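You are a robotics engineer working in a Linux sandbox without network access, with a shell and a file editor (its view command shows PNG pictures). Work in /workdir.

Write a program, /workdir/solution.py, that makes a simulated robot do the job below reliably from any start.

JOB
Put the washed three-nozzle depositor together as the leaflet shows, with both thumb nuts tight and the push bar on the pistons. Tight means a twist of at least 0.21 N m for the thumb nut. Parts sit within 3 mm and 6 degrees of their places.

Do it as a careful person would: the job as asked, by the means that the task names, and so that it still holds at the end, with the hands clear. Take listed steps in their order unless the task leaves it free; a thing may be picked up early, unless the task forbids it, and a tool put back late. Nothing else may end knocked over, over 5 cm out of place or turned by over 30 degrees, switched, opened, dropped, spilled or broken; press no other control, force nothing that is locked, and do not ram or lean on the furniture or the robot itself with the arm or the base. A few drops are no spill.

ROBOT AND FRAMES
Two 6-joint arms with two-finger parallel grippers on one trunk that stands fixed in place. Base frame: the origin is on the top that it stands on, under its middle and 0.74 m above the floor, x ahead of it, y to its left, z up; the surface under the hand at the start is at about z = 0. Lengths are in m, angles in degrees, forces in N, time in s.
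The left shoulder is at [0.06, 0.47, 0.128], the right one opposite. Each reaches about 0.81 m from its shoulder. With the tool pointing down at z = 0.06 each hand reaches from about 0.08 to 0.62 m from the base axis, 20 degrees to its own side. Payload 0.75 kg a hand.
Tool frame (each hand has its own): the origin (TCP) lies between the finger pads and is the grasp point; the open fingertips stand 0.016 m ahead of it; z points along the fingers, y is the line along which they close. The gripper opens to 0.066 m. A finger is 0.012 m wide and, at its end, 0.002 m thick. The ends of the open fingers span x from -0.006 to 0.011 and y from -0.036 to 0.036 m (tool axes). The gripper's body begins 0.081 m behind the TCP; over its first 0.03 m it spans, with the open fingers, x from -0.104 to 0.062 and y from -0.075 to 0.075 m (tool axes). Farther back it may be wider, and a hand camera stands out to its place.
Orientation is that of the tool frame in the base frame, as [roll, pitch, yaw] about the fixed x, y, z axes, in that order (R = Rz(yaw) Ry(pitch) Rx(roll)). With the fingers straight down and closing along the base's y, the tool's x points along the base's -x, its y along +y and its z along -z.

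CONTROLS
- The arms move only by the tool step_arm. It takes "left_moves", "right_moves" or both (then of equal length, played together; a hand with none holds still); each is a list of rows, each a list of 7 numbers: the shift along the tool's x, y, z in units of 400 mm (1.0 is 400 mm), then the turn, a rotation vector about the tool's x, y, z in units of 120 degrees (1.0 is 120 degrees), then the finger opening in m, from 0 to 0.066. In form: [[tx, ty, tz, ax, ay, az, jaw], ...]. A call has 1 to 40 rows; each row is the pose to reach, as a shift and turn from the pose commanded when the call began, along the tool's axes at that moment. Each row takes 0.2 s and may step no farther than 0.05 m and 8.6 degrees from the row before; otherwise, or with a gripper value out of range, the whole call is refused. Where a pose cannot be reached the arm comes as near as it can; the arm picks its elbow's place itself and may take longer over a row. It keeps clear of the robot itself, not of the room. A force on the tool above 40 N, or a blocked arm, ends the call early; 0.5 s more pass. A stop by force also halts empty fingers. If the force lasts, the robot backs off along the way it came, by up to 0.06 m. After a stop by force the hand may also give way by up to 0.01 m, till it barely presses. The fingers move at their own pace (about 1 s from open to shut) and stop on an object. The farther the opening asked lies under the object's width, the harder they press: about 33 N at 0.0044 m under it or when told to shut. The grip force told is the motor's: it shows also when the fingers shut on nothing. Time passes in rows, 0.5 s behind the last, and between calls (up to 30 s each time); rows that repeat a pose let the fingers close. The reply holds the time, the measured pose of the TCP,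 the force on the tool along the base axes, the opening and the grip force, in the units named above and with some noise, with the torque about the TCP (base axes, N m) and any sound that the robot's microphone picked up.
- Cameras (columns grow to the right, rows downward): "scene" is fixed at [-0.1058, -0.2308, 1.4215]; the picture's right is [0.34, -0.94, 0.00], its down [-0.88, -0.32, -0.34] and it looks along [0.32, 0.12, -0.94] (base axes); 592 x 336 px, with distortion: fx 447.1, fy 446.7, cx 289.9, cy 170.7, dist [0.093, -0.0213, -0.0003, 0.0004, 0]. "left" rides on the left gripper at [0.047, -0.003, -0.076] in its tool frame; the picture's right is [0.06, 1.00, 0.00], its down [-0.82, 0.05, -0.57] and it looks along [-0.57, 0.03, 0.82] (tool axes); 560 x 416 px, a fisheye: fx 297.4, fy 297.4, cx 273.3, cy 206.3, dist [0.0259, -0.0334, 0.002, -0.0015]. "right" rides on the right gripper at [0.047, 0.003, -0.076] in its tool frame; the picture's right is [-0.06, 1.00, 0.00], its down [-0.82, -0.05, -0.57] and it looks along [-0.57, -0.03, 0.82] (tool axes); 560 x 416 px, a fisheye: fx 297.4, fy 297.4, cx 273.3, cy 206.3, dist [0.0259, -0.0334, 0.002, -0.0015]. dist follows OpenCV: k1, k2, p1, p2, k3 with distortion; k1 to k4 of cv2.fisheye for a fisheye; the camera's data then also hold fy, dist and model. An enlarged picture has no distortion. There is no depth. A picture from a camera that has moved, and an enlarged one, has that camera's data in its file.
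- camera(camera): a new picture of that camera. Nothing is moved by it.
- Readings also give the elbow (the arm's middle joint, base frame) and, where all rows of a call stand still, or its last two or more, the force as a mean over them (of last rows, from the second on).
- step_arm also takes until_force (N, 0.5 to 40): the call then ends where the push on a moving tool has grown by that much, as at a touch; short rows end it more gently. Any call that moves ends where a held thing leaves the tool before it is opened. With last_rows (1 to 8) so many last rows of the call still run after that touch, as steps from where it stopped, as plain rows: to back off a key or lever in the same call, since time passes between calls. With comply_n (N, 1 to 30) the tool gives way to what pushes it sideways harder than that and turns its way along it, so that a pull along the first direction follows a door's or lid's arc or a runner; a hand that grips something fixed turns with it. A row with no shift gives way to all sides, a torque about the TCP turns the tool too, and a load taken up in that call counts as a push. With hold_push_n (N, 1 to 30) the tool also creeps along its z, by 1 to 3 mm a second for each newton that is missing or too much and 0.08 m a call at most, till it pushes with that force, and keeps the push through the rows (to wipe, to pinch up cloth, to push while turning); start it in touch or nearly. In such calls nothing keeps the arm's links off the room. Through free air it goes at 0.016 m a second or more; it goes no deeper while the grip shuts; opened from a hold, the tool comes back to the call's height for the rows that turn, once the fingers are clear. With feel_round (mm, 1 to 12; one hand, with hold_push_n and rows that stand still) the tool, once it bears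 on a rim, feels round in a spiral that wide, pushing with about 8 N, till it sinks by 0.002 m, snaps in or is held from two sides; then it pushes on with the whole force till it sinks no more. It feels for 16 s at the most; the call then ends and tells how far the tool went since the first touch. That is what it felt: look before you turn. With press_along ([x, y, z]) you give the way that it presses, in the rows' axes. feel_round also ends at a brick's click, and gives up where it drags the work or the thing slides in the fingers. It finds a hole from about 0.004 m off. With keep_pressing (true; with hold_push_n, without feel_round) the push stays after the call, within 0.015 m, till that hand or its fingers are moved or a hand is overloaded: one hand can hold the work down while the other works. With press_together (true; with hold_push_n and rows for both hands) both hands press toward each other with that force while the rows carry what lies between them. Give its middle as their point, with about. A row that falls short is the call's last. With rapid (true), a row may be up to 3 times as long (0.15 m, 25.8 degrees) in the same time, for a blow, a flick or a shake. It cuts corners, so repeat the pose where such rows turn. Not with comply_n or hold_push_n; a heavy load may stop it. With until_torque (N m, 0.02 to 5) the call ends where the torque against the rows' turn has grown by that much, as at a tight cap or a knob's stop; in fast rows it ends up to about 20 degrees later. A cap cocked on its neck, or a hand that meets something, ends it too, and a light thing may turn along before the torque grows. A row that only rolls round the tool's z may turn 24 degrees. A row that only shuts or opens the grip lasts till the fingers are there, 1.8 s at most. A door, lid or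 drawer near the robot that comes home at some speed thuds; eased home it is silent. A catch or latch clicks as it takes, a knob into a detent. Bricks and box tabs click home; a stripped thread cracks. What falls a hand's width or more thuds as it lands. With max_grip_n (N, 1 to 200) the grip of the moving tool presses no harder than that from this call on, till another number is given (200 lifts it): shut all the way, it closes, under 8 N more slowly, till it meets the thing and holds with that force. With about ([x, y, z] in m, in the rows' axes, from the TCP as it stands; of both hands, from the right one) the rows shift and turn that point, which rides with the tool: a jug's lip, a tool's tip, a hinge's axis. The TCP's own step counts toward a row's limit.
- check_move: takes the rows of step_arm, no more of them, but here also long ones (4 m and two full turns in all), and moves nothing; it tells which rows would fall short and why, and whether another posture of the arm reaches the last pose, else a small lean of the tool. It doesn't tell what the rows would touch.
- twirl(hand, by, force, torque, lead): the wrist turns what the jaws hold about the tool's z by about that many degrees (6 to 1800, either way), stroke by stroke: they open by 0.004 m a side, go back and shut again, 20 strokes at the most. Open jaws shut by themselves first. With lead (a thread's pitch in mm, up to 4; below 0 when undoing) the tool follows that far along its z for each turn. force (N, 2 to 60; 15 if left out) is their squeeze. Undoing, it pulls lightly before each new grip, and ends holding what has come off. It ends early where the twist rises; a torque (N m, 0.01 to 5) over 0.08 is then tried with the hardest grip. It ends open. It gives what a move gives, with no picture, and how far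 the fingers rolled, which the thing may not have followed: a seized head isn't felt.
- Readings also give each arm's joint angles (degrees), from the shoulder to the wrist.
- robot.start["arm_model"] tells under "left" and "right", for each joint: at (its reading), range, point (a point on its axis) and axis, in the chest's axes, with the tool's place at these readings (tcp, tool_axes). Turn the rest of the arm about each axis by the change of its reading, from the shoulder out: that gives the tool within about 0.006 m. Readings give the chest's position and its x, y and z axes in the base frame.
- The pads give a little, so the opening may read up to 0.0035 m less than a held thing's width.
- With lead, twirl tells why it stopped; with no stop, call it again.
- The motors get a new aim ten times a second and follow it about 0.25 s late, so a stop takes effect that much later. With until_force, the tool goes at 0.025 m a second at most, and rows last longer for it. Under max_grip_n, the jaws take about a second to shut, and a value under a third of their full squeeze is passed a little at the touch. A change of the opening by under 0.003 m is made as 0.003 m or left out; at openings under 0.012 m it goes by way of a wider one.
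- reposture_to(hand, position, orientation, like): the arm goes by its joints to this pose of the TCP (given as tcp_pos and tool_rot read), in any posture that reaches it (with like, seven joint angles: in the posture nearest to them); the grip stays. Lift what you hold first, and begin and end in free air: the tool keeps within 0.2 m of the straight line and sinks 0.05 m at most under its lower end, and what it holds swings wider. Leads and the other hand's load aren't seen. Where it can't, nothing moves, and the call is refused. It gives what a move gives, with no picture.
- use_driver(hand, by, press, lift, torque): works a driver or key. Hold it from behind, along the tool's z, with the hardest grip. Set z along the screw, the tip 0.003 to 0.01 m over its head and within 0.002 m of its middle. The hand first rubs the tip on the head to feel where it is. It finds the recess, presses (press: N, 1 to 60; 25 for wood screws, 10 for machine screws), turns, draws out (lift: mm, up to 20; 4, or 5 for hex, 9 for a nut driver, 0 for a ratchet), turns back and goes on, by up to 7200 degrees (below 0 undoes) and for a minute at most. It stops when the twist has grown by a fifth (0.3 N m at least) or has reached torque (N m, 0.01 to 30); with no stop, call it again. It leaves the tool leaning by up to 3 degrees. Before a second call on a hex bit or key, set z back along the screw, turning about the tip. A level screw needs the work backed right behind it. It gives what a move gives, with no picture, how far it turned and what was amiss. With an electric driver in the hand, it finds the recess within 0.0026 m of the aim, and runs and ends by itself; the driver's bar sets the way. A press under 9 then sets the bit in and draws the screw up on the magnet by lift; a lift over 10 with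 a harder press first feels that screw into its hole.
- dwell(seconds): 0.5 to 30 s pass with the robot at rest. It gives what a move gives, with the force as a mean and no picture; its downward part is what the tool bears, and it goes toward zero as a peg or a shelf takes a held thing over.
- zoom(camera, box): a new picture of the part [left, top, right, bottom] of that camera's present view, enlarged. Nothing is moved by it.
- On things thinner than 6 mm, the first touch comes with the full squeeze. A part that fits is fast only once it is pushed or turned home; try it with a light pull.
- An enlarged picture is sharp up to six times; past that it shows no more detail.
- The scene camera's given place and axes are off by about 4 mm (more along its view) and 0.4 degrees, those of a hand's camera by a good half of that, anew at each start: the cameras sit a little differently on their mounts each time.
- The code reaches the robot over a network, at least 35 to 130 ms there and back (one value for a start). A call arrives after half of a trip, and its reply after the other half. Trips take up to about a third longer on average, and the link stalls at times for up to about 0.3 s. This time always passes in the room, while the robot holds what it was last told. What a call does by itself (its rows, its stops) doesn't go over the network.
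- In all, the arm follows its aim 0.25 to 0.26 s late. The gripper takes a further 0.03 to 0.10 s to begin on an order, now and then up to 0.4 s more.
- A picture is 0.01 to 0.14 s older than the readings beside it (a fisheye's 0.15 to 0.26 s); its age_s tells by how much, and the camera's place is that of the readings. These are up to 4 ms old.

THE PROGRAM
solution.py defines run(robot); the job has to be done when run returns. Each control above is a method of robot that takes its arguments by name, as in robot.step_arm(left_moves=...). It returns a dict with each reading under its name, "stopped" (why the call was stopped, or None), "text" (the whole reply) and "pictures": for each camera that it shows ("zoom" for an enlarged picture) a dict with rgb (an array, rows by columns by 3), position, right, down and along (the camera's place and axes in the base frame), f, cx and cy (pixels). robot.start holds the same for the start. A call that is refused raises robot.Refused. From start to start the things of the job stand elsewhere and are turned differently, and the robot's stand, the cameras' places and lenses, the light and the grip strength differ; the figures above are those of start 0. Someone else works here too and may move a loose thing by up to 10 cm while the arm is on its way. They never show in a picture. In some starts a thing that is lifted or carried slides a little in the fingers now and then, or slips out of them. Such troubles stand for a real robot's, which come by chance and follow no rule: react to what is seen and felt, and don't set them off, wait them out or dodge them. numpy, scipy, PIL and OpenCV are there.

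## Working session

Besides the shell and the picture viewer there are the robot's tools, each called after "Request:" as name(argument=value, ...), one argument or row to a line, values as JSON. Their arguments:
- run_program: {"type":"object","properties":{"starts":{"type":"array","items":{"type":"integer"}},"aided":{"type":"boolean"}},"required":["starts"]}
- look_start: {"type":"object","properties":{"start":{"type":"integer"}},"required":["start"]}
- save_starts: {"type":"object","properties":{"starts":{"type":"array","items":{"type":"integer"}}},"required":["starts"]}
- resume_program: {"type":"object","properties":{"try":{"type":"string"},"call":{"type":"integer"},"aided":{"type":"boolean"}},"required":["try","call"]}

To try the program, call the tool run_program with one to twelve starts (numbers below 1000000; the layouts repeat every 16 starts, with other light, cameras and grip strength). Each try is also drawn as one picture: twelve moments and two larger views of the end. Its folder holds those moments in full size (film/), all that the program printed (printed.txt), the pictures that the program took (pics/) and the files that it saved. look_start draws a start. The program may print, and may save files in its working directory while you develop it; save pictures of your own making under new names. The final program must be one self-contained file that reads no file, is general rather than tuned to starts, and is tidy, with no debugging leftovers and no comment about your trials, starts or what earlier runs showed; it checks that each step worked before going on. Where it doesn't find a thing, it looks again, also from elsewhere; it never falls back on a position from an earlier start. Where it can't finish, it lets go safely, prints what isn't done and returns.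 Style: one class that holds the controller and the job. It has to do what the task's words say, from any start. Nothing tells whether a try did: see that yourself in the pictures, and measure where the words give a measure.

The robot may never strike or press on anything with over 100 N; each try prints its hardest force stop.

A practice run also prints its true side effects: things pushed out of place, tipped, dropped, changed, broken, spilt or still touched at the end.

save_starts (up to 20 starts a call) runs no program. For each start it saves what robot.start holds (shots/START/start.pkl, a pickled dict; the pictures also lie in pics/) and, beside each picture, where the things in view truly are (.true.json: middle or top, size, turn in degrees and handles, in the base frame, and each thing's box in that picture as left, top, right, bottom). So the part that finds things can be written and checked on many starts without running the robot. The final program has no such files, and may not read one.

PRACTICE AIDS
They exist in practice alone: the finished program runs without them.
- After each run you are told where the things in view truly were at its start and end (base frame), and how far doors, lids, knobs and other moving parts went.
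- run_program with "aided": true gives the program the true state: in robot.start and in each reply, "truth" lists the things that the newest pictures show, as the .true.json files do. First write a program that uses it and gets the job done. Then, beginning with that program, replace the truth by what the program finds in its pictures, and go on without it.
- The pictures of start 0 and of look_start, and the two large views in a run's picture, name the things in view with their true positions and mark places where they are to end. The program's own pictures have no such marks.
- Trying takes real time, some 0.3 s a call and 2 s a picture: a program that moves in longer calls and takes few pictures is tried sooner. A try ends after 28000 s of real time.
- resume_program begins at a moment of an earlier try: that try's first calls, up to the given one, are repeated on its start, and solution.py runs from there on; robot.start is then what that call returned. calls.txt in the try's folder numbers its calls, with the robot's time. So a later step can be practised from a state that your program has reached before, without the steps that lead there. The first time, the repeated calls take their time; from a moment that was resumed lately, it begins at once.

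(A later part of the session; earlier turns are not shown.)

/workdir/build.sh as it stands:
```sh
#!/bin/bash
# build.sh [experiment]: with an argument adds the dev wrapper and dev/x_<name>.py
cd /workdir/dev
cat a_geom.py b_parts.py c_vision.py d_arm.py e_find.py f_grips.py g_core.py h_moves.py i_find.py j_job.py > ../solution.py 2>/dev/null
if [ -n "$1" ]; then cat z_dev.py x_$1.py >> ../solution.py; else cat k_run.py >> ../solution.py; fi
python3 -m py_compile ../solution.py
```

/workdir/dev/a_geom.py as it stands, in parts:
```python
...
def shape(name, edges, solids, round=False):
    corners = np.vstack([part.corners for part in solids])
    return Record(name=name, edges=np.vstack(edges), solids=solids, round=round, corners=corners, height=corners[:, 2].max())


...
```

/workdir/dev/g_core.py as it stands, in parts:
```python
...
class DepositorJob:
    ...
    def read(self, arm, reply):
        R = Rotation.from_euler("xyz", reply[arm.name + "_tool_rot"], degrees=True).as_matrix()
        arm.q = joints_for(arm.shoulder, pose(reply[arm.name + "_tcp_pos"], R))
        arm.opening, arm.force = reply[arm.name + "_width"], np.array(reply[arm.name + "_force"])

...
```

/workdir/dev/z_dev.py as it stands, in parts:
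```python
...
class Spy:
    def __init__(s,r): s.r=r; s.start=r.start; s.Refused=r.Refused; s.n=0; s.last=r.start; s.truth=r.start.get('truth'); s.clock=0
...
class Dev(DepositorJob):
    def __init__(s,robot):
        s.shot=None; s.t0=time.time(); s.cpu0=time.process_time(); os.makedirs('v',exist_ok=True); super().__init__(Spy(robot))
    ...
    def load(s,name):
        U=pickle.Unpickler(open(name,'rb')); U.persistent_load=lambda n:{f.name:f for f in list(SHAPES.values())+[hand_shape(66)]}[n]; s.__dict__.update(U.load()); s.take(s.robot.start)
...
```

```bash
cd /workdir/dev; cat h_moves.py z_dev.py x_1.py x_2.py v.py lib.py
```

```text
    # ------------------------------------------------------------ choosing grips

    def holds(self, arm, form, T, grips, rise, ignore=()):
        """Costs, by spin and grip, of holding a part at T, of lifting it by rise and of backing off from it."""
        tools = T @ spins_of(form)[:, None] @ np.array([grip.tool for grip in grips])
        back = -tools[..., :3, 2] * np.array([grip.back for grip in grips])[:, None]
        stages = np.stack([poses(tools[..., :3, 3] + shift, tools[..., :3, :3]) for shift in (0, back / 2, back, Z * rise)])
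        q = self.joints(arm, stages)
        cost = strain(q).max(axis=0) + np.where(np.abs(q - q[0]).max(axis=(0, -1)) > 0.8, np.inf, 0)
        fine = np.isfinite(cost)
        if fine.any():
            room = self.clearance(arm, q[:3, fine], hand_balls(grips[0].opening / MM), ignore=ignore).min(axis=0)
            cost[fine] += np.where(room.min(axis=-1) < 0.3, np.inf, 0.4 * ((2.5 - room).clip(0) ** 2).sum(axis=-1))
        return cost, tools

    def stances(self, thing):
        """The poses that a thing may be said to have: a barrel is the same either way up."""
        T = self.where(thing)
        if not thing.form.round:
            return [T]
        flipped = [axial_pose(T[:3, 3] + T[:3, 2] * thing.form.height, -T[:3, 2])] if thing.form is BARREL else []
        return [axial_pose(T[:3, 3], T[:3, 2])] + flipped

    def pick_options(self, arm, thing, grips):
        """For each grip, the cheapest way to take the thing with it."""
        options = []
        for stance in self.stances(thing):
            cost, tools = self.holds(arm, thing.form, stance, grips, 0.04)
            options.append([Record(cost=cost[:, k].min() + grip.cost, arm=arm, grip=grip, stance=stance,
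                                   tool=tools[cost[:, k].argmin(), k]) for k, grip in enumerate(grips)])
        return [min(ways, key=lambda way: way.cost) for ways in zip(*options)]

    # ------------------------------------------------------------ picking and placing

    def pick(self, thing, plan):
        """Take the thing as planned; False if it has moved since, or is not in the hand afterwards."""
        arm, grip = plan.arm, plan.grip
        self.assume(thing, plan.stance, self.covariance[thing.slot, thing.slot] + self.slacks(thing)[1], thing.parent)
        self.grip(arm, grip.opening)
        for back in (grip.back + 0.025, grip.back):
            q = self.joints(arm, plan.tool @ pose(-Z * back))
            if np.isfinite(strain(q)):
                break
        self.travel(arm, q)
        if not self.look(arm, [thing])[0]:
            return False
        goal = self.following(thing.form, plan.stance, self.where(thing), plan.tool)
        if np.linalg.norm(apply(goal, grip.pinch) - apply(plan.tool, grip.pinch)) > 0.012:
            return False
        self.line(arm, goal @ pose(-Z * (grip.back - 0.004)))
        self.settle(arm, goal @ pose(-Z * (grip.back - 0.004)), grip.pinch, 2.5 * MM)
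        self.line(arm, goal @ pose(-Z * 0.004))
        self.settle(arm, goal, grip.pinch, 1.0 * MM)
        self.grip(arm, 0)
        if abs(arm.opening - grip.width + 2 * MM) > 4 * MM:
            self.grip(arm, grip.opening)
            self.line(arm, goal @ pose(-Z * grip.back))
            return False
        arm.held, thing.grip = thing, grip
        in_hand = squeezed(thing.form, inverse(self.where(arm)) @ self.where(thing), grip)
        self.assume(thing, in_hand, np.zeros((6, 6)), arm)
        self.covariance[thing.slot, thing.slot] = 2 * self.slacks(thing)[1] + spread_of(0.3, 0.5)
        return True

    @staticmethod
    def following(form, old, new, tool):
        """Where a tool pose goes when the part that it holds goes from old to new, a round part without spinning."""
        R = swing(old[:3, 2], new[:3, 2]) @ old[:3, :3] if form.round else new[:3, :3]
        return pose(new[:3, 3], R) @ inverse(old) @ tool

    def tool_for(self, arm, target, near):
        """The tool pose, close to a planned one, that brings the held part to the target."""
        form, planned = arm.held.form, near @ arm.held.pose
        if not form.round and planned[:3, 0] @ target[:3, 0] < 0:
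            target = target @ flat_pose(0, 0, np.pi)
        return self.following(form, planned, target, near)


# ================================================================ development only
import pickle, os, time, traceback
np.set_printoptions(suppress=True, linewidth=200, precision=2)
SHAPES={'depositor frame':FRAME,'depositor nozzle':NOZZLE,'depositor barrel':BARREL,'depositor piston':PISTON,'clamp plate':PLATE,'push bar':BAR,'thumb nut':NUT,'barrel drainer':LEFT_DRAINER,'piston drainer':RIGHT_DRAINER,'depositor leaflet':LEAFLET}
def true_pose(t):
    R=turn(Z*t['yaw']*DEG)@turn(X*t['tilt']*DEG); return pose(np.array(t['centre'])-R[:,2]*t['size'][2]/2,R)
LOG=open('log.txt','w')
def log(*a,**k): print(*a,file=LOG,flush=True)
class Spy:
    def __init__(s,r): s.r=r; s.start=r.start; s.Refused=r.Refused; s.n=0; s.last=r.start; s.truth=r.start.get('truth'); s.clock=0
    def __getattr__(s,name):
        def call(**k):
            s.n+=1; out=getattr(s.r,name)(**k); s.last=out; s.clock=out.get('clock',s.clock)
            if out.get('pictures'): s.picture=list(out['pictures'].values())[0]; s.truth=out.get('truth')
            if out.get('stopped') or 'sound' in out['text'] or 'short' in out['text'] or name=='twirl':
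                log(f'  [{s.n}] {name}:',' | '.join(l for l in out['text'].split('\n') if not l.startswith(('left_','right_','chest','left joints','right joints','clock','truth')))[:600])
            return out
        return call
class Dev(DepositorJob):
    def __init__(s,robot):
        s.shot=None; s.t0=time.time(); s.cpu0=time.process_time(); os.makedirs('v',exist_ok=True); super().__init__(Spy(robot))
    def say(s,*a): log(f'[{s.robot.n} t{s.robot.clock:.0f} r{time.time()-s.t0:.0f} c{time.process_time()-s.cpu0:.0f}]',*a,flush=True)
    def flush(s):
        if s.shot is None: return
        n,arm,v,p,items,cam,notes=s.shot; s.shot=None
        im=p['rgb'].copy(); bodies=[(T,f.solids) for T,f in items]
        for T,f in items:
            at=project(v,cam,apply(T,f.edges[visible_edges(v,cam,T,f.edges,bodies,pitch=6,most=500),:3]))[0]
            for x,y in at: cv2.circle(im,(int(x*16),int(y*16)),12,(0,255,0),-1,cv2.LINE_AA,4)
        cv2.imwrite(f'v/{n:04d}.jpg',im[...,::-1],[1,85])
        pickle.dump(dict({k:x for k,x in p.items() if k!='rgb'},n=n,hand=arm,items=[(T,f.name) for T,f in items],cam=cam,truth=s.robot.truth,**s.extra,jpg=cv2.imencode('.jpg',p['rgb'][...,::-1],[1,96])[1]),open(f'v/{n:04d}.pkl','wb'))
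        log(f'  view {n} {arm} f{v.f:.0f}',' '.join(notes),flush=True)
    def note_view(s,arm,text=None):
        n,a,v,p,_,_,notes=s.shot
        s.shot=(n,a,v,p,[(s.where(t),t.form) for t in s.things+[arm.hand]],s.where(arm.camera),notes+([text] if text else []))
        s.extra=dict(q=arm.q,errors=arm.errors.copy(),opening=arm.opening,tool=s.where(arm),mount=arm.camera.pose,held=arm.held and arm.held.form.name)
    def view(s,arm,*a,**k):
        s.flush(); v=super().view(arm,*a,**k); s.shot=(s.robot.n,arm.name,v,s.robot.picture,None,None,[]); s.note_view(arm); return v
    def take(s,reply): s.flush(); return super().take(reply)
    def measure(s,view,arm,thing,*a,**k):
        rel=lambda: inverse(s.where(arm.camera))@s.where(thing)
        before=rel(); r=super().measure(view,arm,thing,*a,**k); after=rel()
        if r is not None and s.shot and s.shot[2] is view:
            rot=angle(before[:3,2],after[:3,2]) if thing.form.round else np.linalg.norm(step_between(before,after)[3:])
            s.note_view(arm,f'{thing.form.name[:8]}:{r:.2f}({np.linalg.norm(after[:3,3]-before[:3,3])*1e3:.1f},{rot/DEG:.1f})')
        return r
    def versus(s,thing):
        T=s.where(thing); c=T[:3,3]+T[:3,2]*thing.form.height/2
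        ts=[t for t in s.robot.truth or [] if SHAPES.get(t['name']) is thing.form]
        if not ts: return ''
        t=min(ts,key=lambda t:np.linalg.norm(c-t['centre'])); return f"{thing.form.name} est {c*1e3} tilt {angle(T[:3,2],Z)/DEG:.1f} yaw {yaw_of(T)/DEG:.1f} true {t['centre']} tilt {t['tilt']} yaw {t['yaw']}"
    def save(s,name='state.pkl'):
        s.flush(); d={k:v for k,v in s.__dict__.items() if k not in('robot','shot','t0','cpu0')}
        P=pickle.Pickler(open(name,'wb')); P.persistent_id=lambda o: o.name if isinstance(o,Record) and hasattr(o,'edges') else None; P.dump(d); s.say('saved',name)
    def load(s,name):
        U=pickle.Unpickler(open(name,'rb')); U.persistent_load=lambda n:{f.name:f for f in list(SHAPES.values())+[hand_shape(66)]}[n]; s.__dict__.update(U.load()); s.take(s.robot.start)
def aim(s,arm,x,y,z=0.3,yaw=0,pitch=0):
    T=pose((x,y,z),turn(Z*yaw*DEG)@turn(-Y*pitch*DEG)@DOWN); s.travel(arm,s.joints(arm,T))
def of(s,form): return [t for t in s.things if t.form is form]
def aim(s,arm,x,y,z=0.3,yaw=0,pitch=0):
    T=pose((x,y,z),turn(Z*yaw*DEG)@turn(-Y*pitch*DEG)@DOWN); s.travel(arm,s.joints(arm,T))
def survey(s):
    th={}
    def note():
        for t in s.robot.truth: th[(t['name'],tuple(t['centre']))]=t
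    note(); shots=[]
    spots={'left':[(0.33,0.36,-10,0),(0.42,0.38,0,12),(0.42,0.2,0,12),(0.30,0.17,-30,-5)],'right':[(0.3,-0.15,30,-5),(0.42,-0.17,0,15),(0.42,-0.38,0,12),(0.33,-0.36,10,0)]}
    aim(s,s.right,0.25,-0.45)
    for arm in s.arms:
        for x,y,yaw,pitch in spots[arm.name]:
            aim(s,arm,x,y,0.29,yaw,pitch); T=s.where(arm)
            c=T[:3,3]+T[:3,2]*0.29/-T[2,2]+T[:3,0]*0.03
            v=s.view(arm,c+np.array(box((-.13,.13),(-.2,.2),(0,))),0); note()
            for t in th.values():
                f=SHAPES[t['name']]
                if not any(np.linalg.norm(o.centre0-t['centre'])<.002 for o in s.things):
                    o=s.new_thing(f,true_pose(t),spread_of((.5,.5,.3),(.1,.1,.4)) if t['tilt']==0 else spread_of(3,8)); o.centre0=np.array(t['centre'])
            order=sorted([t for t in s.things if t.form in (FRAME,LEFT_DRAINER,RIGHT_DRAINER,PLATE)],key=lambda t:np.linalg.norm(s.where(t)[:2,3]-c[:2]))
            for t in order: s.measure(v,arm,t)
            s.measure(v,arm,arm.hand)
            for t in s.things:
                if t not in order and t.form is not LEAFLET: s.measure(v,arm,t)
        aim(s,arm,0.25,0.45 if arm is s.left else -0.45)
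        s.say(arm.name,'errors',arm.errors[:12]/DEG,arm.errors[12:15]*1e3,'mount',step_between(arm.mount,arm.camera.pose)[:3]*1e3)
def run(robot):
    s=Dev(robot); survey(s); s.save()
def plan(s,arm,thing,target,rise,ignore=()):
    grips=GRIPS[thing.form.name]; picks=s.pick_options(arm,thing,grips); cost,tools=s.holds(arm,thing.form,target,grips,rise,ignore=[thing,*ignore])
    k=int(np.argmin([p.cost+cost[:,i].min() for i,p in enumerate(picks)])); p=picks[k]; p.end=tools[cost[:,k].argmin(),k]
    s.say('plan',thing.form.name,'tilt',np.degrees(angle(p.grip.tool[:3,2],-Z)).round(),'pinch',apply(p.grip.tool,p.grip.pinch)*1e3,'cost',round(p.cost,2),round(cost[:,k].min(),2)); return p
def lift(s,arm,h): s.line(arm,shifted(s.where(arm),Z*h)); s.say('lifted; width',arm.opening,'force',arm.force)
def put(s,arm,p,parent,seat,entry,also=(),over=0.002,step=0.003):
    thing=arm.held; target=lambda h:s.tool_for(arm,s.where(parent)@pose(Z*h)@seat,p.end)
    s.travel(arm,s.joints(arm,target(entry+0.02))); foot=thing.pose[:3,3]
    pts=lambda:np.vstack([apply(s.where(thing),thing.form.corners),apply(s.where(parent)@seat,box((-.05,.05),(-.05,.05),(0,)))])
    s.look(arm,[thing,parent,*also],pts()); s.line(arm,target(entry+0.006)); s.settle(arm,target(entry+0.004),foot,np.array([1,1,2.5])*MM)
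    s.look(arm,[thing,parent,*also],pts()); foot=thing.pose[:3,3]; s.settle(arm,target(entry+0.003),foot,np.array([1,1,2.5])*MM)
    rel=lambda:(inverse(s.where(parent)@seat)@s.where(thing))
    s.say('in hand',step_between(inverse(p.grip.tool),thing.pose)[:3]*1e3,'at',rel()[:3,3]*1e3,'tilt',angle(rel()[:3,2],Z)/DEG)
    stuck=0
    for k in range(40):
        h=rel()[2,3]; goal=max(h-step,-over)
        T=target(goal) if h>entry-0.002 else shifted(s.where(arm),Z*(goal-h))
        r=s.line(arm,T); s.say('  at',rel()[:3,3]*1e3,'force',arm.force,r or '')
        stuck=stuck+1 if h-rel()[2,3]<0.0005 else 0
        if stuck>=2 or rel()[2,3]<-over+0.0005 or r: break
def release(s,arm,p,parent,seat):
    thing=arm.held; s.grip(arm,p.grip.opening); arm.held=None; thing.seated=True
    s.assume(thing,seat,spread_of((.6,.6,.5),1),parent); s.line(arm,s.where(arm)@pose(-Z*p.grip.back)); s.look(arm,[parent,thing],apply(s.where(thing),box((-.05,.05),(-.05,.05),(0,thing.form.height)))); s.say(s.versus(thing),'| local',(thing.pose[:3,3]-seat[:3,3])*1e3)
def close(s,arm,P,R,dist,half,things=()):
    T=pose(np.array(P)-R@(np.array([0.047,0,-0.076])+unit([-0.17,0,1])*dist),R); q=s.joints(arm,T); s.say('close',strain(q),s.clearance(arm,q,hand_balls(66)).min())
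    if np.isfinite(strain(q)): s.travel(arm,q); s.look(arm,list(things),P+np.array(box((-half,half),(-half,half),(0,)))); s.view(arm,P+np.array(box((-half,half),(-half,half),(0,)))*.4,0)
def tl(yaw,pitch=0): return turn(Z*yaw*DEG)@turn(-Y*pitch*DEG)@DOWN
def main(s):
    s.load('/workdir/runs/010_start2/state.pkl'); L,R=s.left,s.right
    close(s,R,(0.383,-0.466,0.01),tl(0),0.16,0.065); close(s,R,(0.383,-0.466,0.01),tl(80),0.16,0.065)
    close(s,R,(0.439,-0.363,0.075),tl(0,40),0.2,0.05)
    aim(s,R,0.3,-0.3,0.3,40,45); s.look(R,[],np.array(box((.5,.7),(-.2,.26),(0,.26))))
    aim(s,R,0.5,-0.35,0.25,90,40); s.look(R,[],np.array(box((.5,.7),(-.2,.0),(0,.26))))
    aim(s,L,0.3,0.12,0.25,-60); aim(s,R,0.28,-0.25,0.27,90,50); s.look(R,[],apply(s.where(L),box((-.1,.1),(-.1,.1),(-.2,.02)))); s.say('left tool',s.where(L).round(4).tolist())
    aim(s,R,0.25,-0.45)
    frame=of(s,FRAME)[0]; target=flat_pose(0.235,0.025,25*DEG); p=plan(s,L,frame,target,0.01)
    s.say('pick',s.pick(frame,p),L.opening); lift(s,L,0.01); s.look(L,[frame]); s.say(s.versus(frame))
    s.line(L,shifted(s.tool_for(L,target,p.end),Z*0.008),step=0.004); s.look(L,[frame]); s.say(s.versus(frame))
    for k in range(4): s.line(L,shifted(s.where(L),-Z*0.003)); s.say(s.where(frame)[:3,3]*1e3,L.force)
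    T=s.where(frame); s.grip(L,0.066); L.held=None; s.assume(frame,flat_pose(T[0,3],T[1,3],yaw_of(T)),spread_of((2,2,.3),(.1,.1,2)))
    s.line(L,s.where(L)@pose(-Z*0.04)); s.look(L,[frame]); s.say(s.versus(frame)); s.save('frame.pkl')
    for x,t in zip(SEATS,of(s,NOZZLE)):
        seat=pose((x*MM,0,0.032)); p=plan(s,L,t,s.where(frame)@seat,0.05)
        ok=s.pick(t,p); s.say('pick',ok,L.opening)
        if not ok: break
        lift(s,L,0.04); put(s,L,p,frame,seat,0.03); release(s,L,p,frame,seat)
    s.save()
def run(robot):
    s=Dev(robot)
    try: main(s)
    except Exception: log(traceback.format_exc()); s.flush()
# python3 dev/v.py RUN n1,n2,.. [cols] [size] [raw]
import sys,cv2,glob,pickle,numpy as np
run=glob.glob(f'/workdir/runs/{sys.argv[1]}*')[0]; cols=int(sys.argv[3]) if len(sys.argv)>3 else 3; size=int(sys.argv[4]) if len(sys.argv)>4 else 420
ns=sorted(int(f[-8:-4]) for f in glob.glob(run+'/v/*.jpg'))
a=sys.argv[2]; ns=ns if a=='all' else ns[int(a):] if a[0]=='-' else [n for n in ns if int(a.split(':')[0])<=n<=int(a.split(':')[1])] if ':' in a else [int(x) for x in a.split(',')]
ims=[]
for n in ns:
    im=cv2.imdecode(pickle.load(open(f'{run}/v/{n:04d}.pkl','rb'))['jpg'],1) if len(sys.argv)>5 else cv2.imread(f'{run}/v/{n:04d}.jpg')
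    im=cv2.resize(im,(size,size),interpolation=cv2.INTER_AREA); cv2.putText(im,str(n),(4,16),0,0.6,(0,255,255),2); ims.append(im)
ims+=[0*ims[0]]*(-len(ims)%cols)
cv2.imwrite('/workdir/pics/s.png',np.vstack([np.hstack(ims[i:i+cols]) for i in range(0,len(ims),cols)]))
import pickle,sys,time
for _f in ('a_geom','b_parts','c_vision'): exec(open(f'/workdir/dev/{_f}.py').read())
sys.path.insert(0,'/workdir/dev')
SHAPES={'depositor frame':FRAME,'depositor nozzle':NOZZLE,'depositor barrel':BARREL,'depositor piston':PISTON,'clamp plate':PLATE,'push bar':BAR,'thumb nut':NUT,'barrel drainer':LEFT_DRAINER,'piston drainer':RIGHT_DRAINER,'depositor leaflet':LEAFLET}
def true_pose(t):
    R=turn(Z*t['yaw']*DEG)@turn(X*t['tilt']*DEG); return pose(np.array(t['centre'])-R[:,2]*t['size'][2]/2,R)
def cam_of(p):
    R=np.array([p['right'],p['down'],p['along']]).T; u,_,vt=np.linalg.svd(R); return pose(p['position'],u@vt)
def tcp_of(r,h): return pose(r[h+'_tcp_pos'],Rotation.from_euler('xyz',r[h+'_tool_rot'],degrees=True).as_matrix())
def draw(p,cam,items,scale=1,extra=()):
    v=view_of(p); im=cv2.resize(p['rgb'],None,fx=scale,fy=scale,interpolation=cv2.INTER_CUBIC)
    bodies=[(T,s.solids) for T,s in items]+list(extra)
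    for T,s in items:
        i=visible_edges(v,cam,T,s.edges,bodies,pitch=4/scale,most=1500)
        at=(project(v,cam,apply(T,s.edges[i,:3]))[0]+0.5)*scale-0.5
        for (x,y),k in zip(at,s.edges[i,15]): cv2.circle(im,(int(x*16),int(y*16)),10,[(0,255,0),(0,255,255),(255,255,0),(255,0,255),(255,0,0)][int(k)],-1,cv2.LINE_AA,4)
    return im
def show(ims,cols=3,size=None,path='/workdir/pics/s.png'):
    if size: ims=[cv2.resize(i,(size,size*i.shape[0]//i.shape[1]),interpolation=cv2.INTER_AREA) for i in ims]
    ims=ims+[0*ims[0]]*(-len(ims)%cols)
    cv2.imwrite(path,np.vstack([np.hstack(ims[i:i+cols]) for i in range(0,len(ims),cols)])[...,::-1])
def adjoint(a,b):
    """step about point a -> step about point b"""
    A=np.eye(6); d=np.asarray(b)-a; A[:3,3:]=-np.array([[0,-d[2],d[1]],[d[2],0,-d[0]],[-d[1],d[0],0]]); return A
np.set_printoptions(suppress=True,linewidth=200)
def truth_items(L):
    th={}
    for p in L:
        for t in p['truth']: th[(t['name'],tuple(t['centre']))]=t
    return [(true_pose(t),SHAPES[t['name']]) for t in th.values()]
def hand_error(p,items,e0=np.zeros(6),sig=1.0,use=None,reps=2,rng=np.random.default_rng(0)):
    h=p['cam']; v=view_of(p); tcp=tcp_of(p['read'],h); M=inverse(tcp)@cam_of(p); best=None; hand=finger_solids(p['read'][h+'_width'])+HAND_BODY
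    for rep in range(reps):
        e=e0.copy(); P=np.diag(np.r_[[.007]*3,[3*DEG]*3]**2)*sig**2; log=[]; tot=0
        cand=[(T,f) for T,f in items if f in (use or (FRAME,LEFT_DRAINER,RIGHT_DRAINER,PLATE,BAR))]
        cand.sort(key=lambda a:-len(visible_edges(v,tcp@M,a[0],a[1].edges,[(tcp,hand)],most=2000)))
        for T,f in cand:
            tool=nudged(tcp,e); cam=tool@M; A=-adjoint(tool[:3,3],T[:3,3])
            bodies=[(a,b.solids) for a,b in items if a is not T]+[(tool,hand)]
            F=np.diag(np.r_[[.0004]*2,.0002,.001,.001,.005]**2)
            r=fit(v,cam,T,A@P@A.T+F,f,bodies,rng)
            if r is None: continue
            log.append((f.name[:6],r.count,round(float(r.support),2)))
            if r.support<0.35: continue
            tot+=r.count*(r.support-0.2)
            K=np.linalg.inv(np.eye(6)+r.information@F); H=K@r.information; g=K@(r.pull+r.information@step_between(T,r.seen_at))
            P=np.linalg.inv(np.linalg.inv(P)+A.T@H@A); d=P@A.T@g; e=step_between(tcp,nudged(tool,d))
        if best is None or tot>best[0]: best=(tot,e,nudged(tcp,e)@M,log)
    return best[1:]
```

```bash
cd /workdir; python3 - <<'E'
s=open('dev/z_dev.py').read()
s=s.replace("os.makedirs('v',exist_ok=True); super().__init__(Spy(robot))","os.makedirs('v',exist_ok=True)\n        if 'arm_model' in robot.start: super().__init__(Spy(robot))\n        else: s.robot=Spy(robot)")
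open('dev/z_dev.py','w').write(s)
E
./build.sh 2; ls runs
```

```text
002_start2
003_start13
004_start2
005_start2
006_start12
006_start2
006_start7
007_start2
008_start2
009_start12
009_start2
009_start7
010_start2
011_start2
```

Request:
resume_program(
  try="010_start2",
  call=27,
  aided=true,
)

```text
start 2: the program crashed; ended at 35 s after 0 calls; force stops 0; side effects: none; picture: runs/012_start2/film.png
truly, at the start (base frame, m): depositor frame middle [0.253, 0.025, 0.086], turned -76.0 degrees; depositor nozzle middle [0.328, 0.362, 0.04], turned -90.0 degrees; depositor barrel middle [0.502, 0.367, 0.019], turned -91.0 degrees; depositor piston middle [0.439, -0.135, 0.074], turned -77.0 degrees; depositor nozzle middle [0.328, 0.3, 0.04], turned -90.0 degrees; depositor barrel middle [0.442, 0.292, 0.048], turned 24.0 degrees; depositor piston middle [0.383, -0.466, 0.011], turned -8.0 degrees; depositor nozzle middle [0.328, 0.238, 0.04], turned -90.0 degrees; depositor barrel middle [0.268, 0.202, 0.048], turned 59.0 degrees; depositor piston middle [0.439, -0.363, 0.074], turned -164.0 degrees; clamp plate middle [0.268, -0.25, 0.024], turned -90.0 degrees; push bar middle [0.344, -0.25, 0.027], turned -90.0 degrees; thumb nut middle [0.219, 0.334, 0.01], turned 109.0 degrees; thumb nut middle [0.449, 0.217, 0.017], turned -92.0 degrees; piston drainer middle [0.34, -0.25, 0.01], turned -90.0 degrees; depositor leaflet middle [0.611, 0.051, 0.133], turned -89.0 degrees
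truly, at the end (base frame, m): depositor frame middle [0.253, 0.025, 0.086], turned -76.0 degrees; depositor nozzle middle [0.328, 0.362, 0.04], turned -90.0 degrees; depositor barrel middle [0.502, 0.367, 0.019], turned -91.0 degrees; depositor piston middle [0.439, -0.135, 0.074], turned -77.0 degrees; depositor nozzle middle [0.328, 0.3, 0.04], turned -90.0 degrees; depositor barrel middle [0.442, 0.292, 0.048], turned 24.0 degrees; depositor piston middle [0.383, -0.466, 0.011], turned -8.0 degrees; depositor nozzle middle [0.328, 0.238, 0.04], turned -90.0 degrees; depositor barrel middle [0.268, 0.202, 0.048], turned 59.0 degrees; depositor piston middle [0.439, -0.363, 0.074], turned -164.0 degrees; clamp plate middle [0.268, -0.25, 0.024], turned -90.0 degrees; push bar middle [0.344, -0.25, 0.027], turned -90.0 degrees; thumb nut middle [0.219, 0.334, 0.01], turned 109.0 degrees; thumb nut middle [0.449, 0.217, 0.017], turned -92.0 degrees; barrel drainer middle [0.34, 0.3, 0.024], turned -90.0 degrees; piston drainer middle [0.34, -0.25, 0.01], turned -90.0 degrees
Traceback (most recent call last):
  File "solution.py", line 1159, in run
    s=Dev(robot)
  File "solution.py", line 1071, in __init__
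    if 'arm_model' in robot.start: super().__init__(Spy(robot))
                                   ~~~~~~~~~~~~~~~~^^^^^^^^^^^^
  File "solution.py", line 719, in __init__
    self.left, self.right = self.arms = [self.new_arm(name, robot.start) for name in ("left", "right")]
                                         ~~~~~~~~~~~~^^^^^^^^^^^^^^^^^^^
  File "solution.py", line 737, in new_arm
    picture = start["pictures"][name]
              ~~~~~~~~~~~~~~~~~^^^^^^
KeyError: 'left'
```

```bash
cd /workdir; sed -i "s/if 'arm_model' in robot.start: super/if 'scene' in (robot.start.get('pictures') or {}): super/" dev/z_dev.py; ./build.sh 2
```

```text
(no output)
```

Request:
resume_program(
  try="010_start2",
  call=27,
  aided=true,
)

```text
start 2: the program ran to its end; ended at 206 s after 147 calls; force stops 0; side effects: none; picture: runs/013_start2/film.png
truly, at the start (base frame, m): depositor frame middle [0.253, 0.025, 0.086], turned -76.0 degrees; depositor nozzle middle [0.328, 0.362, 0.04], turned -90.0 degrees; depositor barrel middle [0.502, 0.367, 0.019], turned -91.0 degrees; depositor piston middle [0.439, -0.135, 0.074], turned -77.0 degrees; depositor nozzle middle [0.328, 0.3, 0.04], turned -90.0 degrees; depositor barrel middle [0.442, 0.292, 0.048], turned 24.0 degrees; depositor piston middle [0.383, -0.466, 0.011], turned -8.0 degrees; depositor nozzle middle [0.328, 0.238, 0.04], turned -90.0 degrees; depositor barrel middle [0.268, 0.202, 0.048], turned 59.0 degrees; depositor piston middle [0.439, -0.363, 0.074], turned -164.0 degrees; clamp plate middle [0.268, -0.25, 0.024], turned -90.0 degrees; push bar middle [0.344, -0.25, 0.027], turned -90.0 degrees; thumb nut middle [0.219, 0.334, 0.01], turned 109.0 degrees;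 thumb nut middle [0.449, 0.217, 0.017], turned -92.0 degrees; piston drainer middle [0.34, -0.25, 0.01], turned -90.0 degrees; depositor leaflet middle [0.611, 0.051, 0.133], turned -89.0 degrees
truly, at the end (base frame, m): depositor frame middle [0.239, 0.028, 0.086], turned -136.0 degrees; depositor nozzle middle [0.279, 0.067, 0.054], turned -151.0 degrees; depositor barrel middle [0.502, 0.367, 0.019], turned -91.0 degrees; depositor piston middle [0.439, -0.135, 0.074], turned -77.0 degrees; depositor nozzle middle [0.239, 0.028, 0.054], turned -137.0 degrees; depositor barrel middle [0.442, 0.293, 0.048], turned 24.0 degrees; depositor piston middle [0.383, -0.466, 0.011], turned -8.0 degrees; depositor nozzle middle [0.199, -0.011, 0.054], turned -53.0 degrees; depositor barrel middle [0.268, 0.203, 0.048], turned 59.0 degrees; depositor piston middle [0.439, -0.363, 0.074], turned -164.0 degrees; clamp plate middle [0.268, -0.25, 0.024], turned -90.0 degrees; push bar middle [0.344, -0.25, 0.027], turned -90.0 degrees; thumb nut middle [0.219, 0.335, 0.01], turned 110.0 degrees; thumb nut middle [0.449, 0.218, 0.017], turned -92.0 degrees; piston drainer middle [0.34, -0.25, 0.01], turned -90.0 degrees; barrel drainer middle [0.34, 0.301, 0.024], turned -90.0 degrees
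```

```bash
cd /workdir; cat runs/013_start2/log.txt | cut -c1-230
```

```text
[0 t0 r0 c0] close 6.453436613531879e-05 6.342167188053972
  view 3 right f413 piston d:0.82(2.2,0.2)
[4 t39 r5 c0] close 0.03317936150950014 4.98534325746679
  view 4 right f1258 
  view 7 right f374 piston d:0.81(0.9,0.1)
[8 t43 r9 c0] close 0.12377895649525583 20.573553153469597
  view 8 right f1162 
  view 11 right f614 piston d:0.57(2.2,0.2)
  view 12 right f1261 
  view 15 right f532 frame:0.47(4.8,0.6) piston d:0.79(1.7,0.2) barrel d:0.75(1.1,0.1)
  view 18 right f504 piston d:0.85(0.9,0.1) barrel d:0.54(2.1,0.2)
[22 t63 r28 c1] left tool [[-0.5067, 0.8621, -0.0002, 0.303], [0.862, 0.5065, 0.021, 0.1195], [0.0182, 0.0105, -0.9998, 0.2446], [0.0, 0.0, 0.0, 1.0]]
  view 22 right f638 
[23 t67 r32 c1] plan frame tilt 15.0 pinch [ 0.  0. 56.] cost 0.39 0.07
  view 27 left f250 piston d:0.75(6.4,0.5) frame:0.73(2.3,0.4)
[31 t76 r40 c1] pick True 0.0578
[32 t77 r41 c1] lifted; width 0.0579 force [ -3.1   7.  -20.3]
[34 t78 r44 c1] frame est [250.34  28.44  85.54] tilt 0.2 yaw -76.1 true [0.252, 0.029, 0.086] tilt 0 yaw -76.0
  view 34 left f251 piston d:0.80(0.4,0.1) frame:0.73(1.9,1.7)
[37 t86 r54 c2] frame est [239.34  26.9   85.13] tilt 1.4 yaw -152.9 true [0.239, 0.028, 0.086] tilt 0 yaw -136.0
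  view 37 left f251 piston d:0.77(0.7,0.1) frame:0.20(0.0,0.0)
[38 t87 r55 c2] [238.63  28.47  -0.35] [3.5 0.2 3.7]
[39 t88 r56 c2] [238.63  28.37  -0.35] [ 5.4 -1.9  6.7]
[40 t88 r57 c2] [238.63  28.37  -0.35] [2.6 1.2 8.7]
[41 t89 r58 c2] [238.68  28.27  -0.46] [ 4.2  0.  14.3]
[45 t93 r63 c2] frame est [237.68  27.64  84.23] tilt 0.3 yaw -136.1 true [0.239, 0.028, 0.086] tilt 0 yaw -136.0
  view 45 left f251 piston d:0.82(1.2,0.2) frame:0.66(2.5,16.8)
[45 t93 r63 c2] saved frame.pkl
[45 t93 r63 c2] plan nozzle tilt 15.0 pinch [ 0.  0. 38.] cost 0.33 0.01
  view 49 left f1270 barrel d:0.74(3.8,0.3) nozzle:0.69(1.1,0.3)
[53 t107 r76 c2] pick True 0.0284
[54 t109 r79 c2] lifted; width 0.0284 force [ 0.9  0.3 -9.8]
  view 57 left f552 nozzle:0.66(0.5,0.7) frame:0.58(2.5,0.4)
[61 t118 r91 c3] in hand [ 0.33 -0.55 -0.33] at [-0.32  0.15 34.76] tilt 0.306774388321967
  view 61 left f527 nozzle:0.66(0.1,0.2) frame:0.58(0.4,0.1)
[62 t119 r92 c3]   at [-1.28  0.96 33.89] force [ 2.1 -2.7  5.6] 
[63 t120 r93 c3]   at [ 1.18  0.07 30.43] force [ 2.5 -3.7  5.8] 
[64 t120 r94 c3]   at [-0.18 -0.38 27.72] force [-0.4  1.6  4.6] 
[65 t121 r95 c3]   at [-0.21 -0.23 25.35] force [ 1.2 -2.1  4. ] 
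[66 t122 r95 c3]   at [-0.51 -0.66 22.05] force [ 1.4 -2.9  5.6] 
[67 t123 r96 c3]   at [-0.07 -0.16 19.51] force [ 1.5 -2.2  6.3] 
[68 t123 r97 c3]   at [ 0.1  -0.51 16.48] force [ 0.7 -1.6  5.3] 
[69 t124 r98 c3]   at [ 0.06 -0.36 13.09] force [ 1.1 -3.2  5.6] 
[70 t125 r99 c3]   at [-0.04 -0.17 10.76] force [ 1.7 -2.5  5.8] 
[71 t126 r100 c3]   at [ 0.05 -0.44  6.47] force [ 0.6 -2.3  4.2] 
[72 t126 r101 c3]   at [-0.04 -0.79  3.86] force [ 2.2 -4.   5.6] 
[73 t127 r102 c3]   at [-0.01 -0.44  1.14] force [ 2.7 -4.   7.6] 
[74 t128 r103 c3]   at [ 0.13 -0.18  1.02] force [ 2.7 -6.6 11.8] 
[75 t129 r104 c3]   at [ 0.12 -0.17  0.92] force [  3.2 -10.9  19.3] 
[79 t132 r109 c3] nozzle est [277.11  65.45  52.84] tilt 0.6 yaw -136.0 true [0.279, 0.067, 0.054] tilt 0 yaw -151.0 | local [0.08 0.24 0.72]
[79 t132 r109 c4] plan nozzle tilt 0.0 pinch [ 0.  0. 38.] cost 0.3 0.0
  view 79 left f346 frame:0.64(0.4,0.1) nozzle:0.76(0.9,0.3)
  view 83 left f1265 barrel d:0.56(2.1,0.1) nozzle:0.58(2.4,0.1)
[87 t144 r120 c4] pick True 0.0284
[88 t146 r122 c4] lifted; width 0.0284 force [ 0.3 -0.1 -9.5]
  view 91 left f521 nozzle:0.78(0.4,0.2) frame:0.63(3.1,0.4)
[95 t155 r134 c4] in hand [-0.94  0.15 -1.18] at [-0.54 -0.09 35.1 ] tilt 0.1722483460720546
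  view 95 left f505 nozzle:0.80(0.1,0.2) frame:0.60(0.6,0.2)
[96 t156 r135 c4]   at [-1.77  0.63 32.64] force [ 2.9 -4.7  5.1] 
[97 t156 r136 c4]   at [ 0.35  0.07 31.9 ] force [0.1 1.4 3.8] 
[98 t157 r137 c4]   at [ 0.78  0.71 29.56] force [ 1.2 -1.8  5.8] 
[99 t158 r138 c4]   at [ 0.84  0.35 26.55] force [ 0.5 -2.5  5.7] 
[100 t159 r138 c4]   at [ 1.15  0.56 23.73] force [ 2.6 -2.8  5.4] 
[101 t160 r139 c4]   at [ 1.4   0.7  21.01] force [ 1.8 -3.1  5.6] 
[102 t160 r140 c4]   at [ 1.44  1.04 18.19] force [ 0.9 -2.3  5.9] 
[103 t161 r141 c4]   at [ 1.42  0.74 14.77] force [ 1.9 -3.2  5.5] 
[104 t162 r142 c4]   at [ 1.01  0.15 11.69] force [ 1.  -2.6  5. ] 
[105 t162 r143 c4]   at [1.02 0.21 7.86] force [ 1.1 -2.5  5.6] 
[106 t163 r144 c4]   at [ 0.52 -0.16  5.66] force [ 3.5 -4.4  9.8] 
[107 t164 r146 c4]   at [ 0.52 -0.16  5.56] force [ 2.5 -6.1 14.4] 
[108 t165 r147 c4]   at [ 0.35 -0.18  5.45] force [ 2.5 -6.2 18.7] 
[112 t168 r151 c4] nozzle est [237.27  26.86  53.13] tilt 0.4 yaw -135.9 true [0.239, 0.028, 0.054] tilt 0 yaw -137.0 | local [-0.65 -0.59  1.03]
[112 t168 r152 c5] plan nozzle tilt 15.0 pinch [ 0.  0. 38.] cost 0.33 0.04
  view 112 left f359 piston d:0.82(2.0,0.2) frame:0.58(0.3,0.3) nozzle:0.75(1.5,0.5)
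  view 116 left f1261 barrel d:0.79(2.3,0.2) nozzle:0.71(0.4,0.2)
[120 t180 r162 c5] pick True 0.0285
[121 t181 r164 c5] lifted; width 0.0285 force [ 0.2  0.2 -8.8]
  view 124 left f555 nozzle:0.52(1.5,1.5) frame:0.52(0.3,0.4)
  view 128 left f534 nozzle:0.55(0.2,0.2) frame:0.56(0.2,0.1)
[129 t192 r177 c6] in hand [-1.77  0.68 -0.25] at [-1.23 -0.08 32.38] tilt 0.15139934811687197
[130 t192 r178 c6]   at [-0.37  0.11 30.13] force [ 11.1 -24.2   2.3] 
[131 t193 r179 c6]   at [ 1.54 -2.02 25.3 ] force [ 0.8 -4.7  2.3] 
[132 t194 r179 c6]   at [ 1.56 -0.72 24.46] force [ 2.2 -5.7  5.2] 
[133 t195 r180 c6]   at [ 1.15 -0.62 22.06] force [ 1.6 -5.7  6.2] 
[134 t195 r181 c6]   at [ 1.21 -0.26 20.14] force [ 1.7 -3.5  5.8] 
[135 t196 r182 c6]   at [ 1.42  0.22 18.31] force [ 0.5 -3.   5.1] 
[136 t197 r183 c6]   at [ 1.41  0.64 15.29] force [ 1.6 -3.2  5.7] 
[137 t198 r184 c6]   at [ 1.48  0.85 12.28] force [ 0.9 -4.3  5.2] 
[138 t198 r185 c6]   at [ 1.03 -0.2   8.  ] force [ 1.  -4.3  5.6] 
[139 t199 r186 c6]   at [1.04 0.07 6.57] force [ 0.8 -3.4  6.1] 
[140 t200 r187 c6]   at [ 0.7  -0.56  3.  ] force [ 2.6 -4.8  4.3] 
[141 t201 r188 c6]   at [0.69 0.14 0.87] force [ 1.7 -2.7  7. ] 
[142 t202 r189 c6]   at [0.98 0.17 0.47] force [ 5.4 -9.9 15.3] 
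[143 t202 r190 c6]   at [1.12 0.32 0.36] force [  6.3 -11.5  18.9] 
[147 t206 r196 c6] nozzle est [197.89 -13.53  53.  ] tilt 0.2 yaw -136.0 true [0.199, -0.011, 0.054] tilt 0 yaw -53.0 | local [0.39 0.08 0.15]
  view 147 left f337 piston d:0.82(1.6,0.1) frame:0.63(0.6,0.3) nozzle:0.68(0.5,0.5)
[147 t206 r196 c6] saved state.pkl
```

```bash
cd /workdir; python3 dev/v.py 013 0:34 3 420; ls runs/013_start2/v | grep jpg | tr '\n' ' '
```

```text
0003.jpg 0004.jpg 0007.jpg 0008.jpg 0011.jpg 0012.jpg 0015.jpg 0018.jpg 0022.jpg 0027.jpg 0034.jpg 0037.jpg 0045.jpg 0049.jpg 0057.jpg 0061.jpg 0079.jpg 0083.jpg 0091.jpg 0095.jpg 0112.jpg 0116.jpg 0124.jpg 0128.jpg 0147.jpg 
```

View /workdir/pics/s.png

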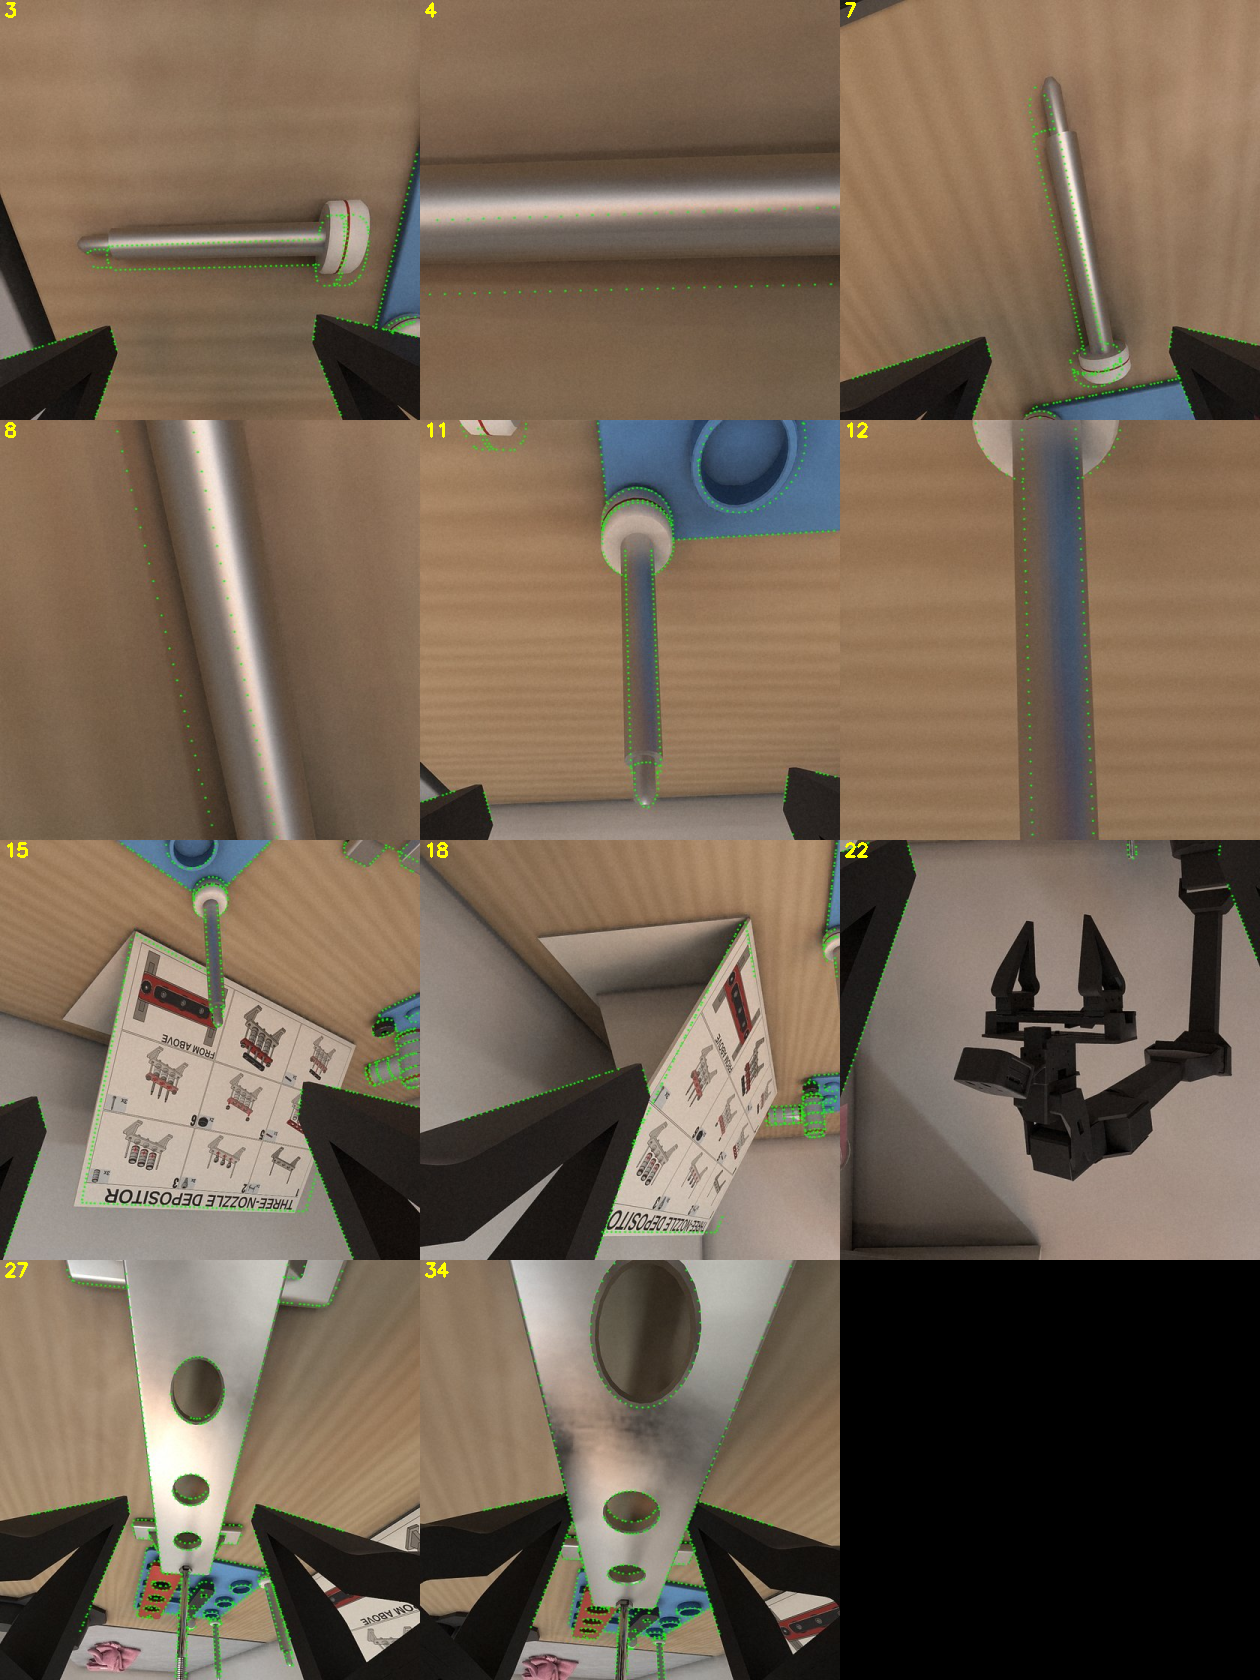

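```bash
cd /workdir; python3 dev/v.py 013 37,45,49,61,79,95,124,128,147 3 420
```

```text
(no output)
```

View /workdir/pics/s.png

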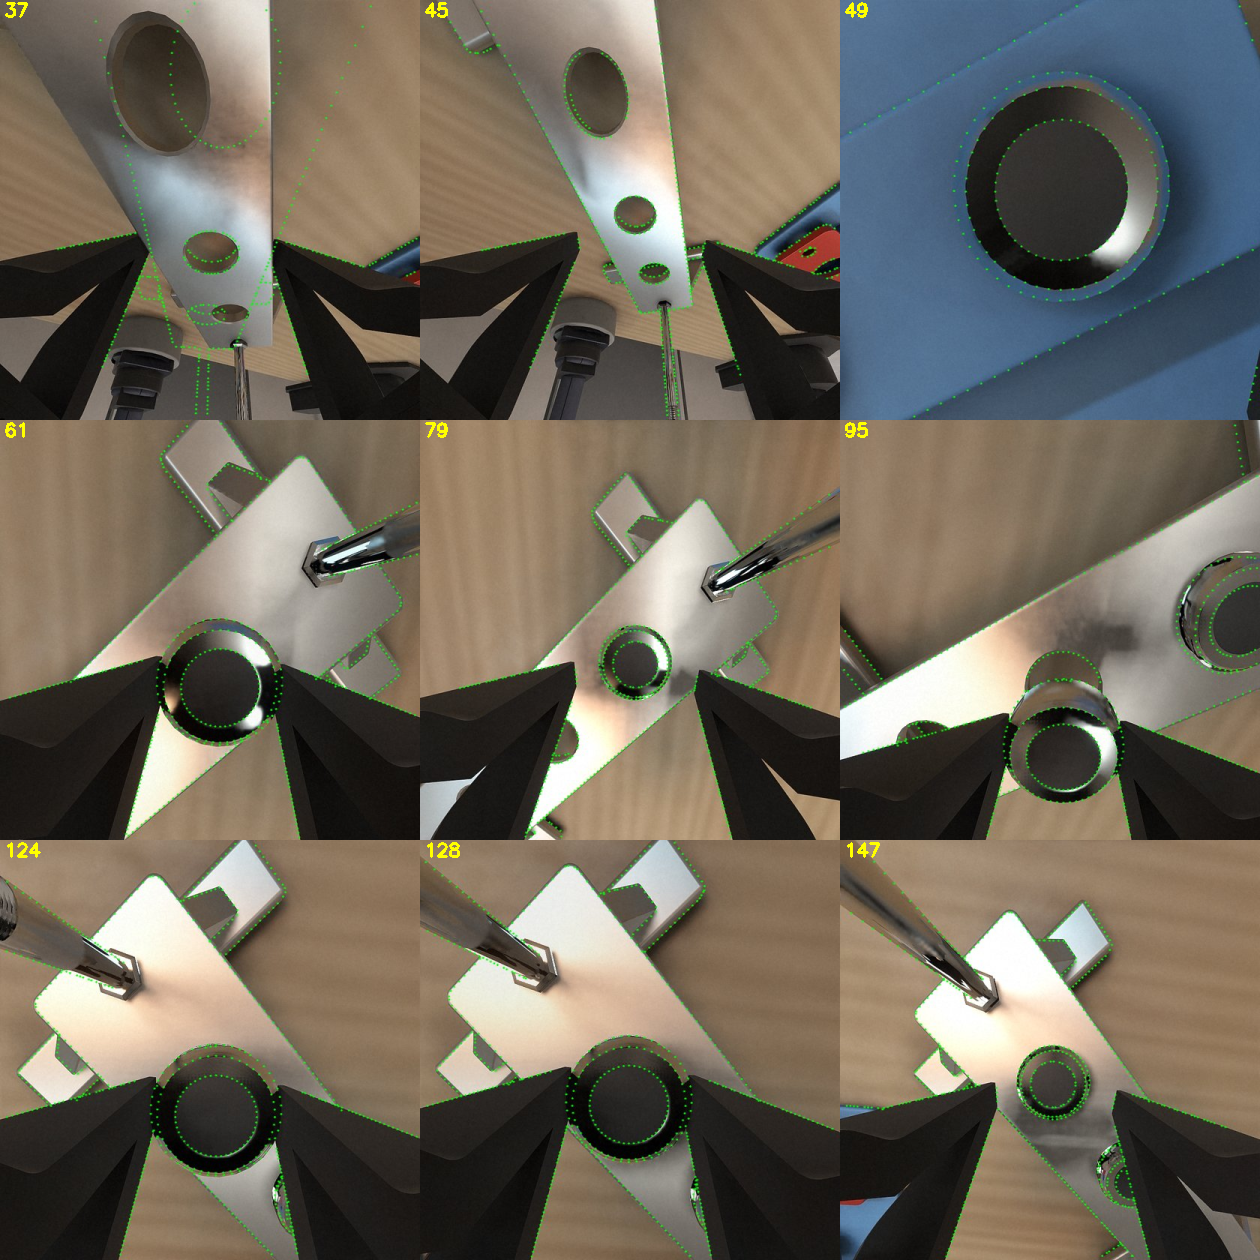

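```bash
cd /workdir; ls runs/013_start2 runs/013_start2/film; python3 - <<'E'
import cv2,pickle,numpy as np
im=cv2.imread('runs/013_start2/film.png'); print(im.shape)
h=im.shape[0]; cv2.imwrite('pics/f.png',im[int(h*0.55):])
g=lambda n:cv2.imdecode(pickle.load(open(f'runs/013_start2/v/{n:04d}.pkl','rb'))['jpg'],1)
a=g(3); b=g(7); c=g(11)
z=lambda i,x,y,w=130:cv2.resize(i[y:y+w,x:x+w],(390,390),interpolation=cv2.INTER_CUBIC)
cv2.imwrite('pics/s.png',np.vstack([np.hstack([z(a,80,260),z(a,390,250),z(b,230,80)]),np.hstack([z(b,290,410),z(c,225,70),z(c,240,410)])]))
E
```

```text
runs/013_start2:
calls.txt
film
film.png
frame.pkl
log.txt
pics
printed.txt
solution.py
state.pkl
v

runs/013_start2/film:
00_33s.png
01_47s.png
02_59s.png
03_73s.png
04_85s.png
05_101s.png
06_114s.png
07_127s.png
08_151s.png
09_168s.png
10_186s.png
11_206s.png
(1000, 1280, 3)
```

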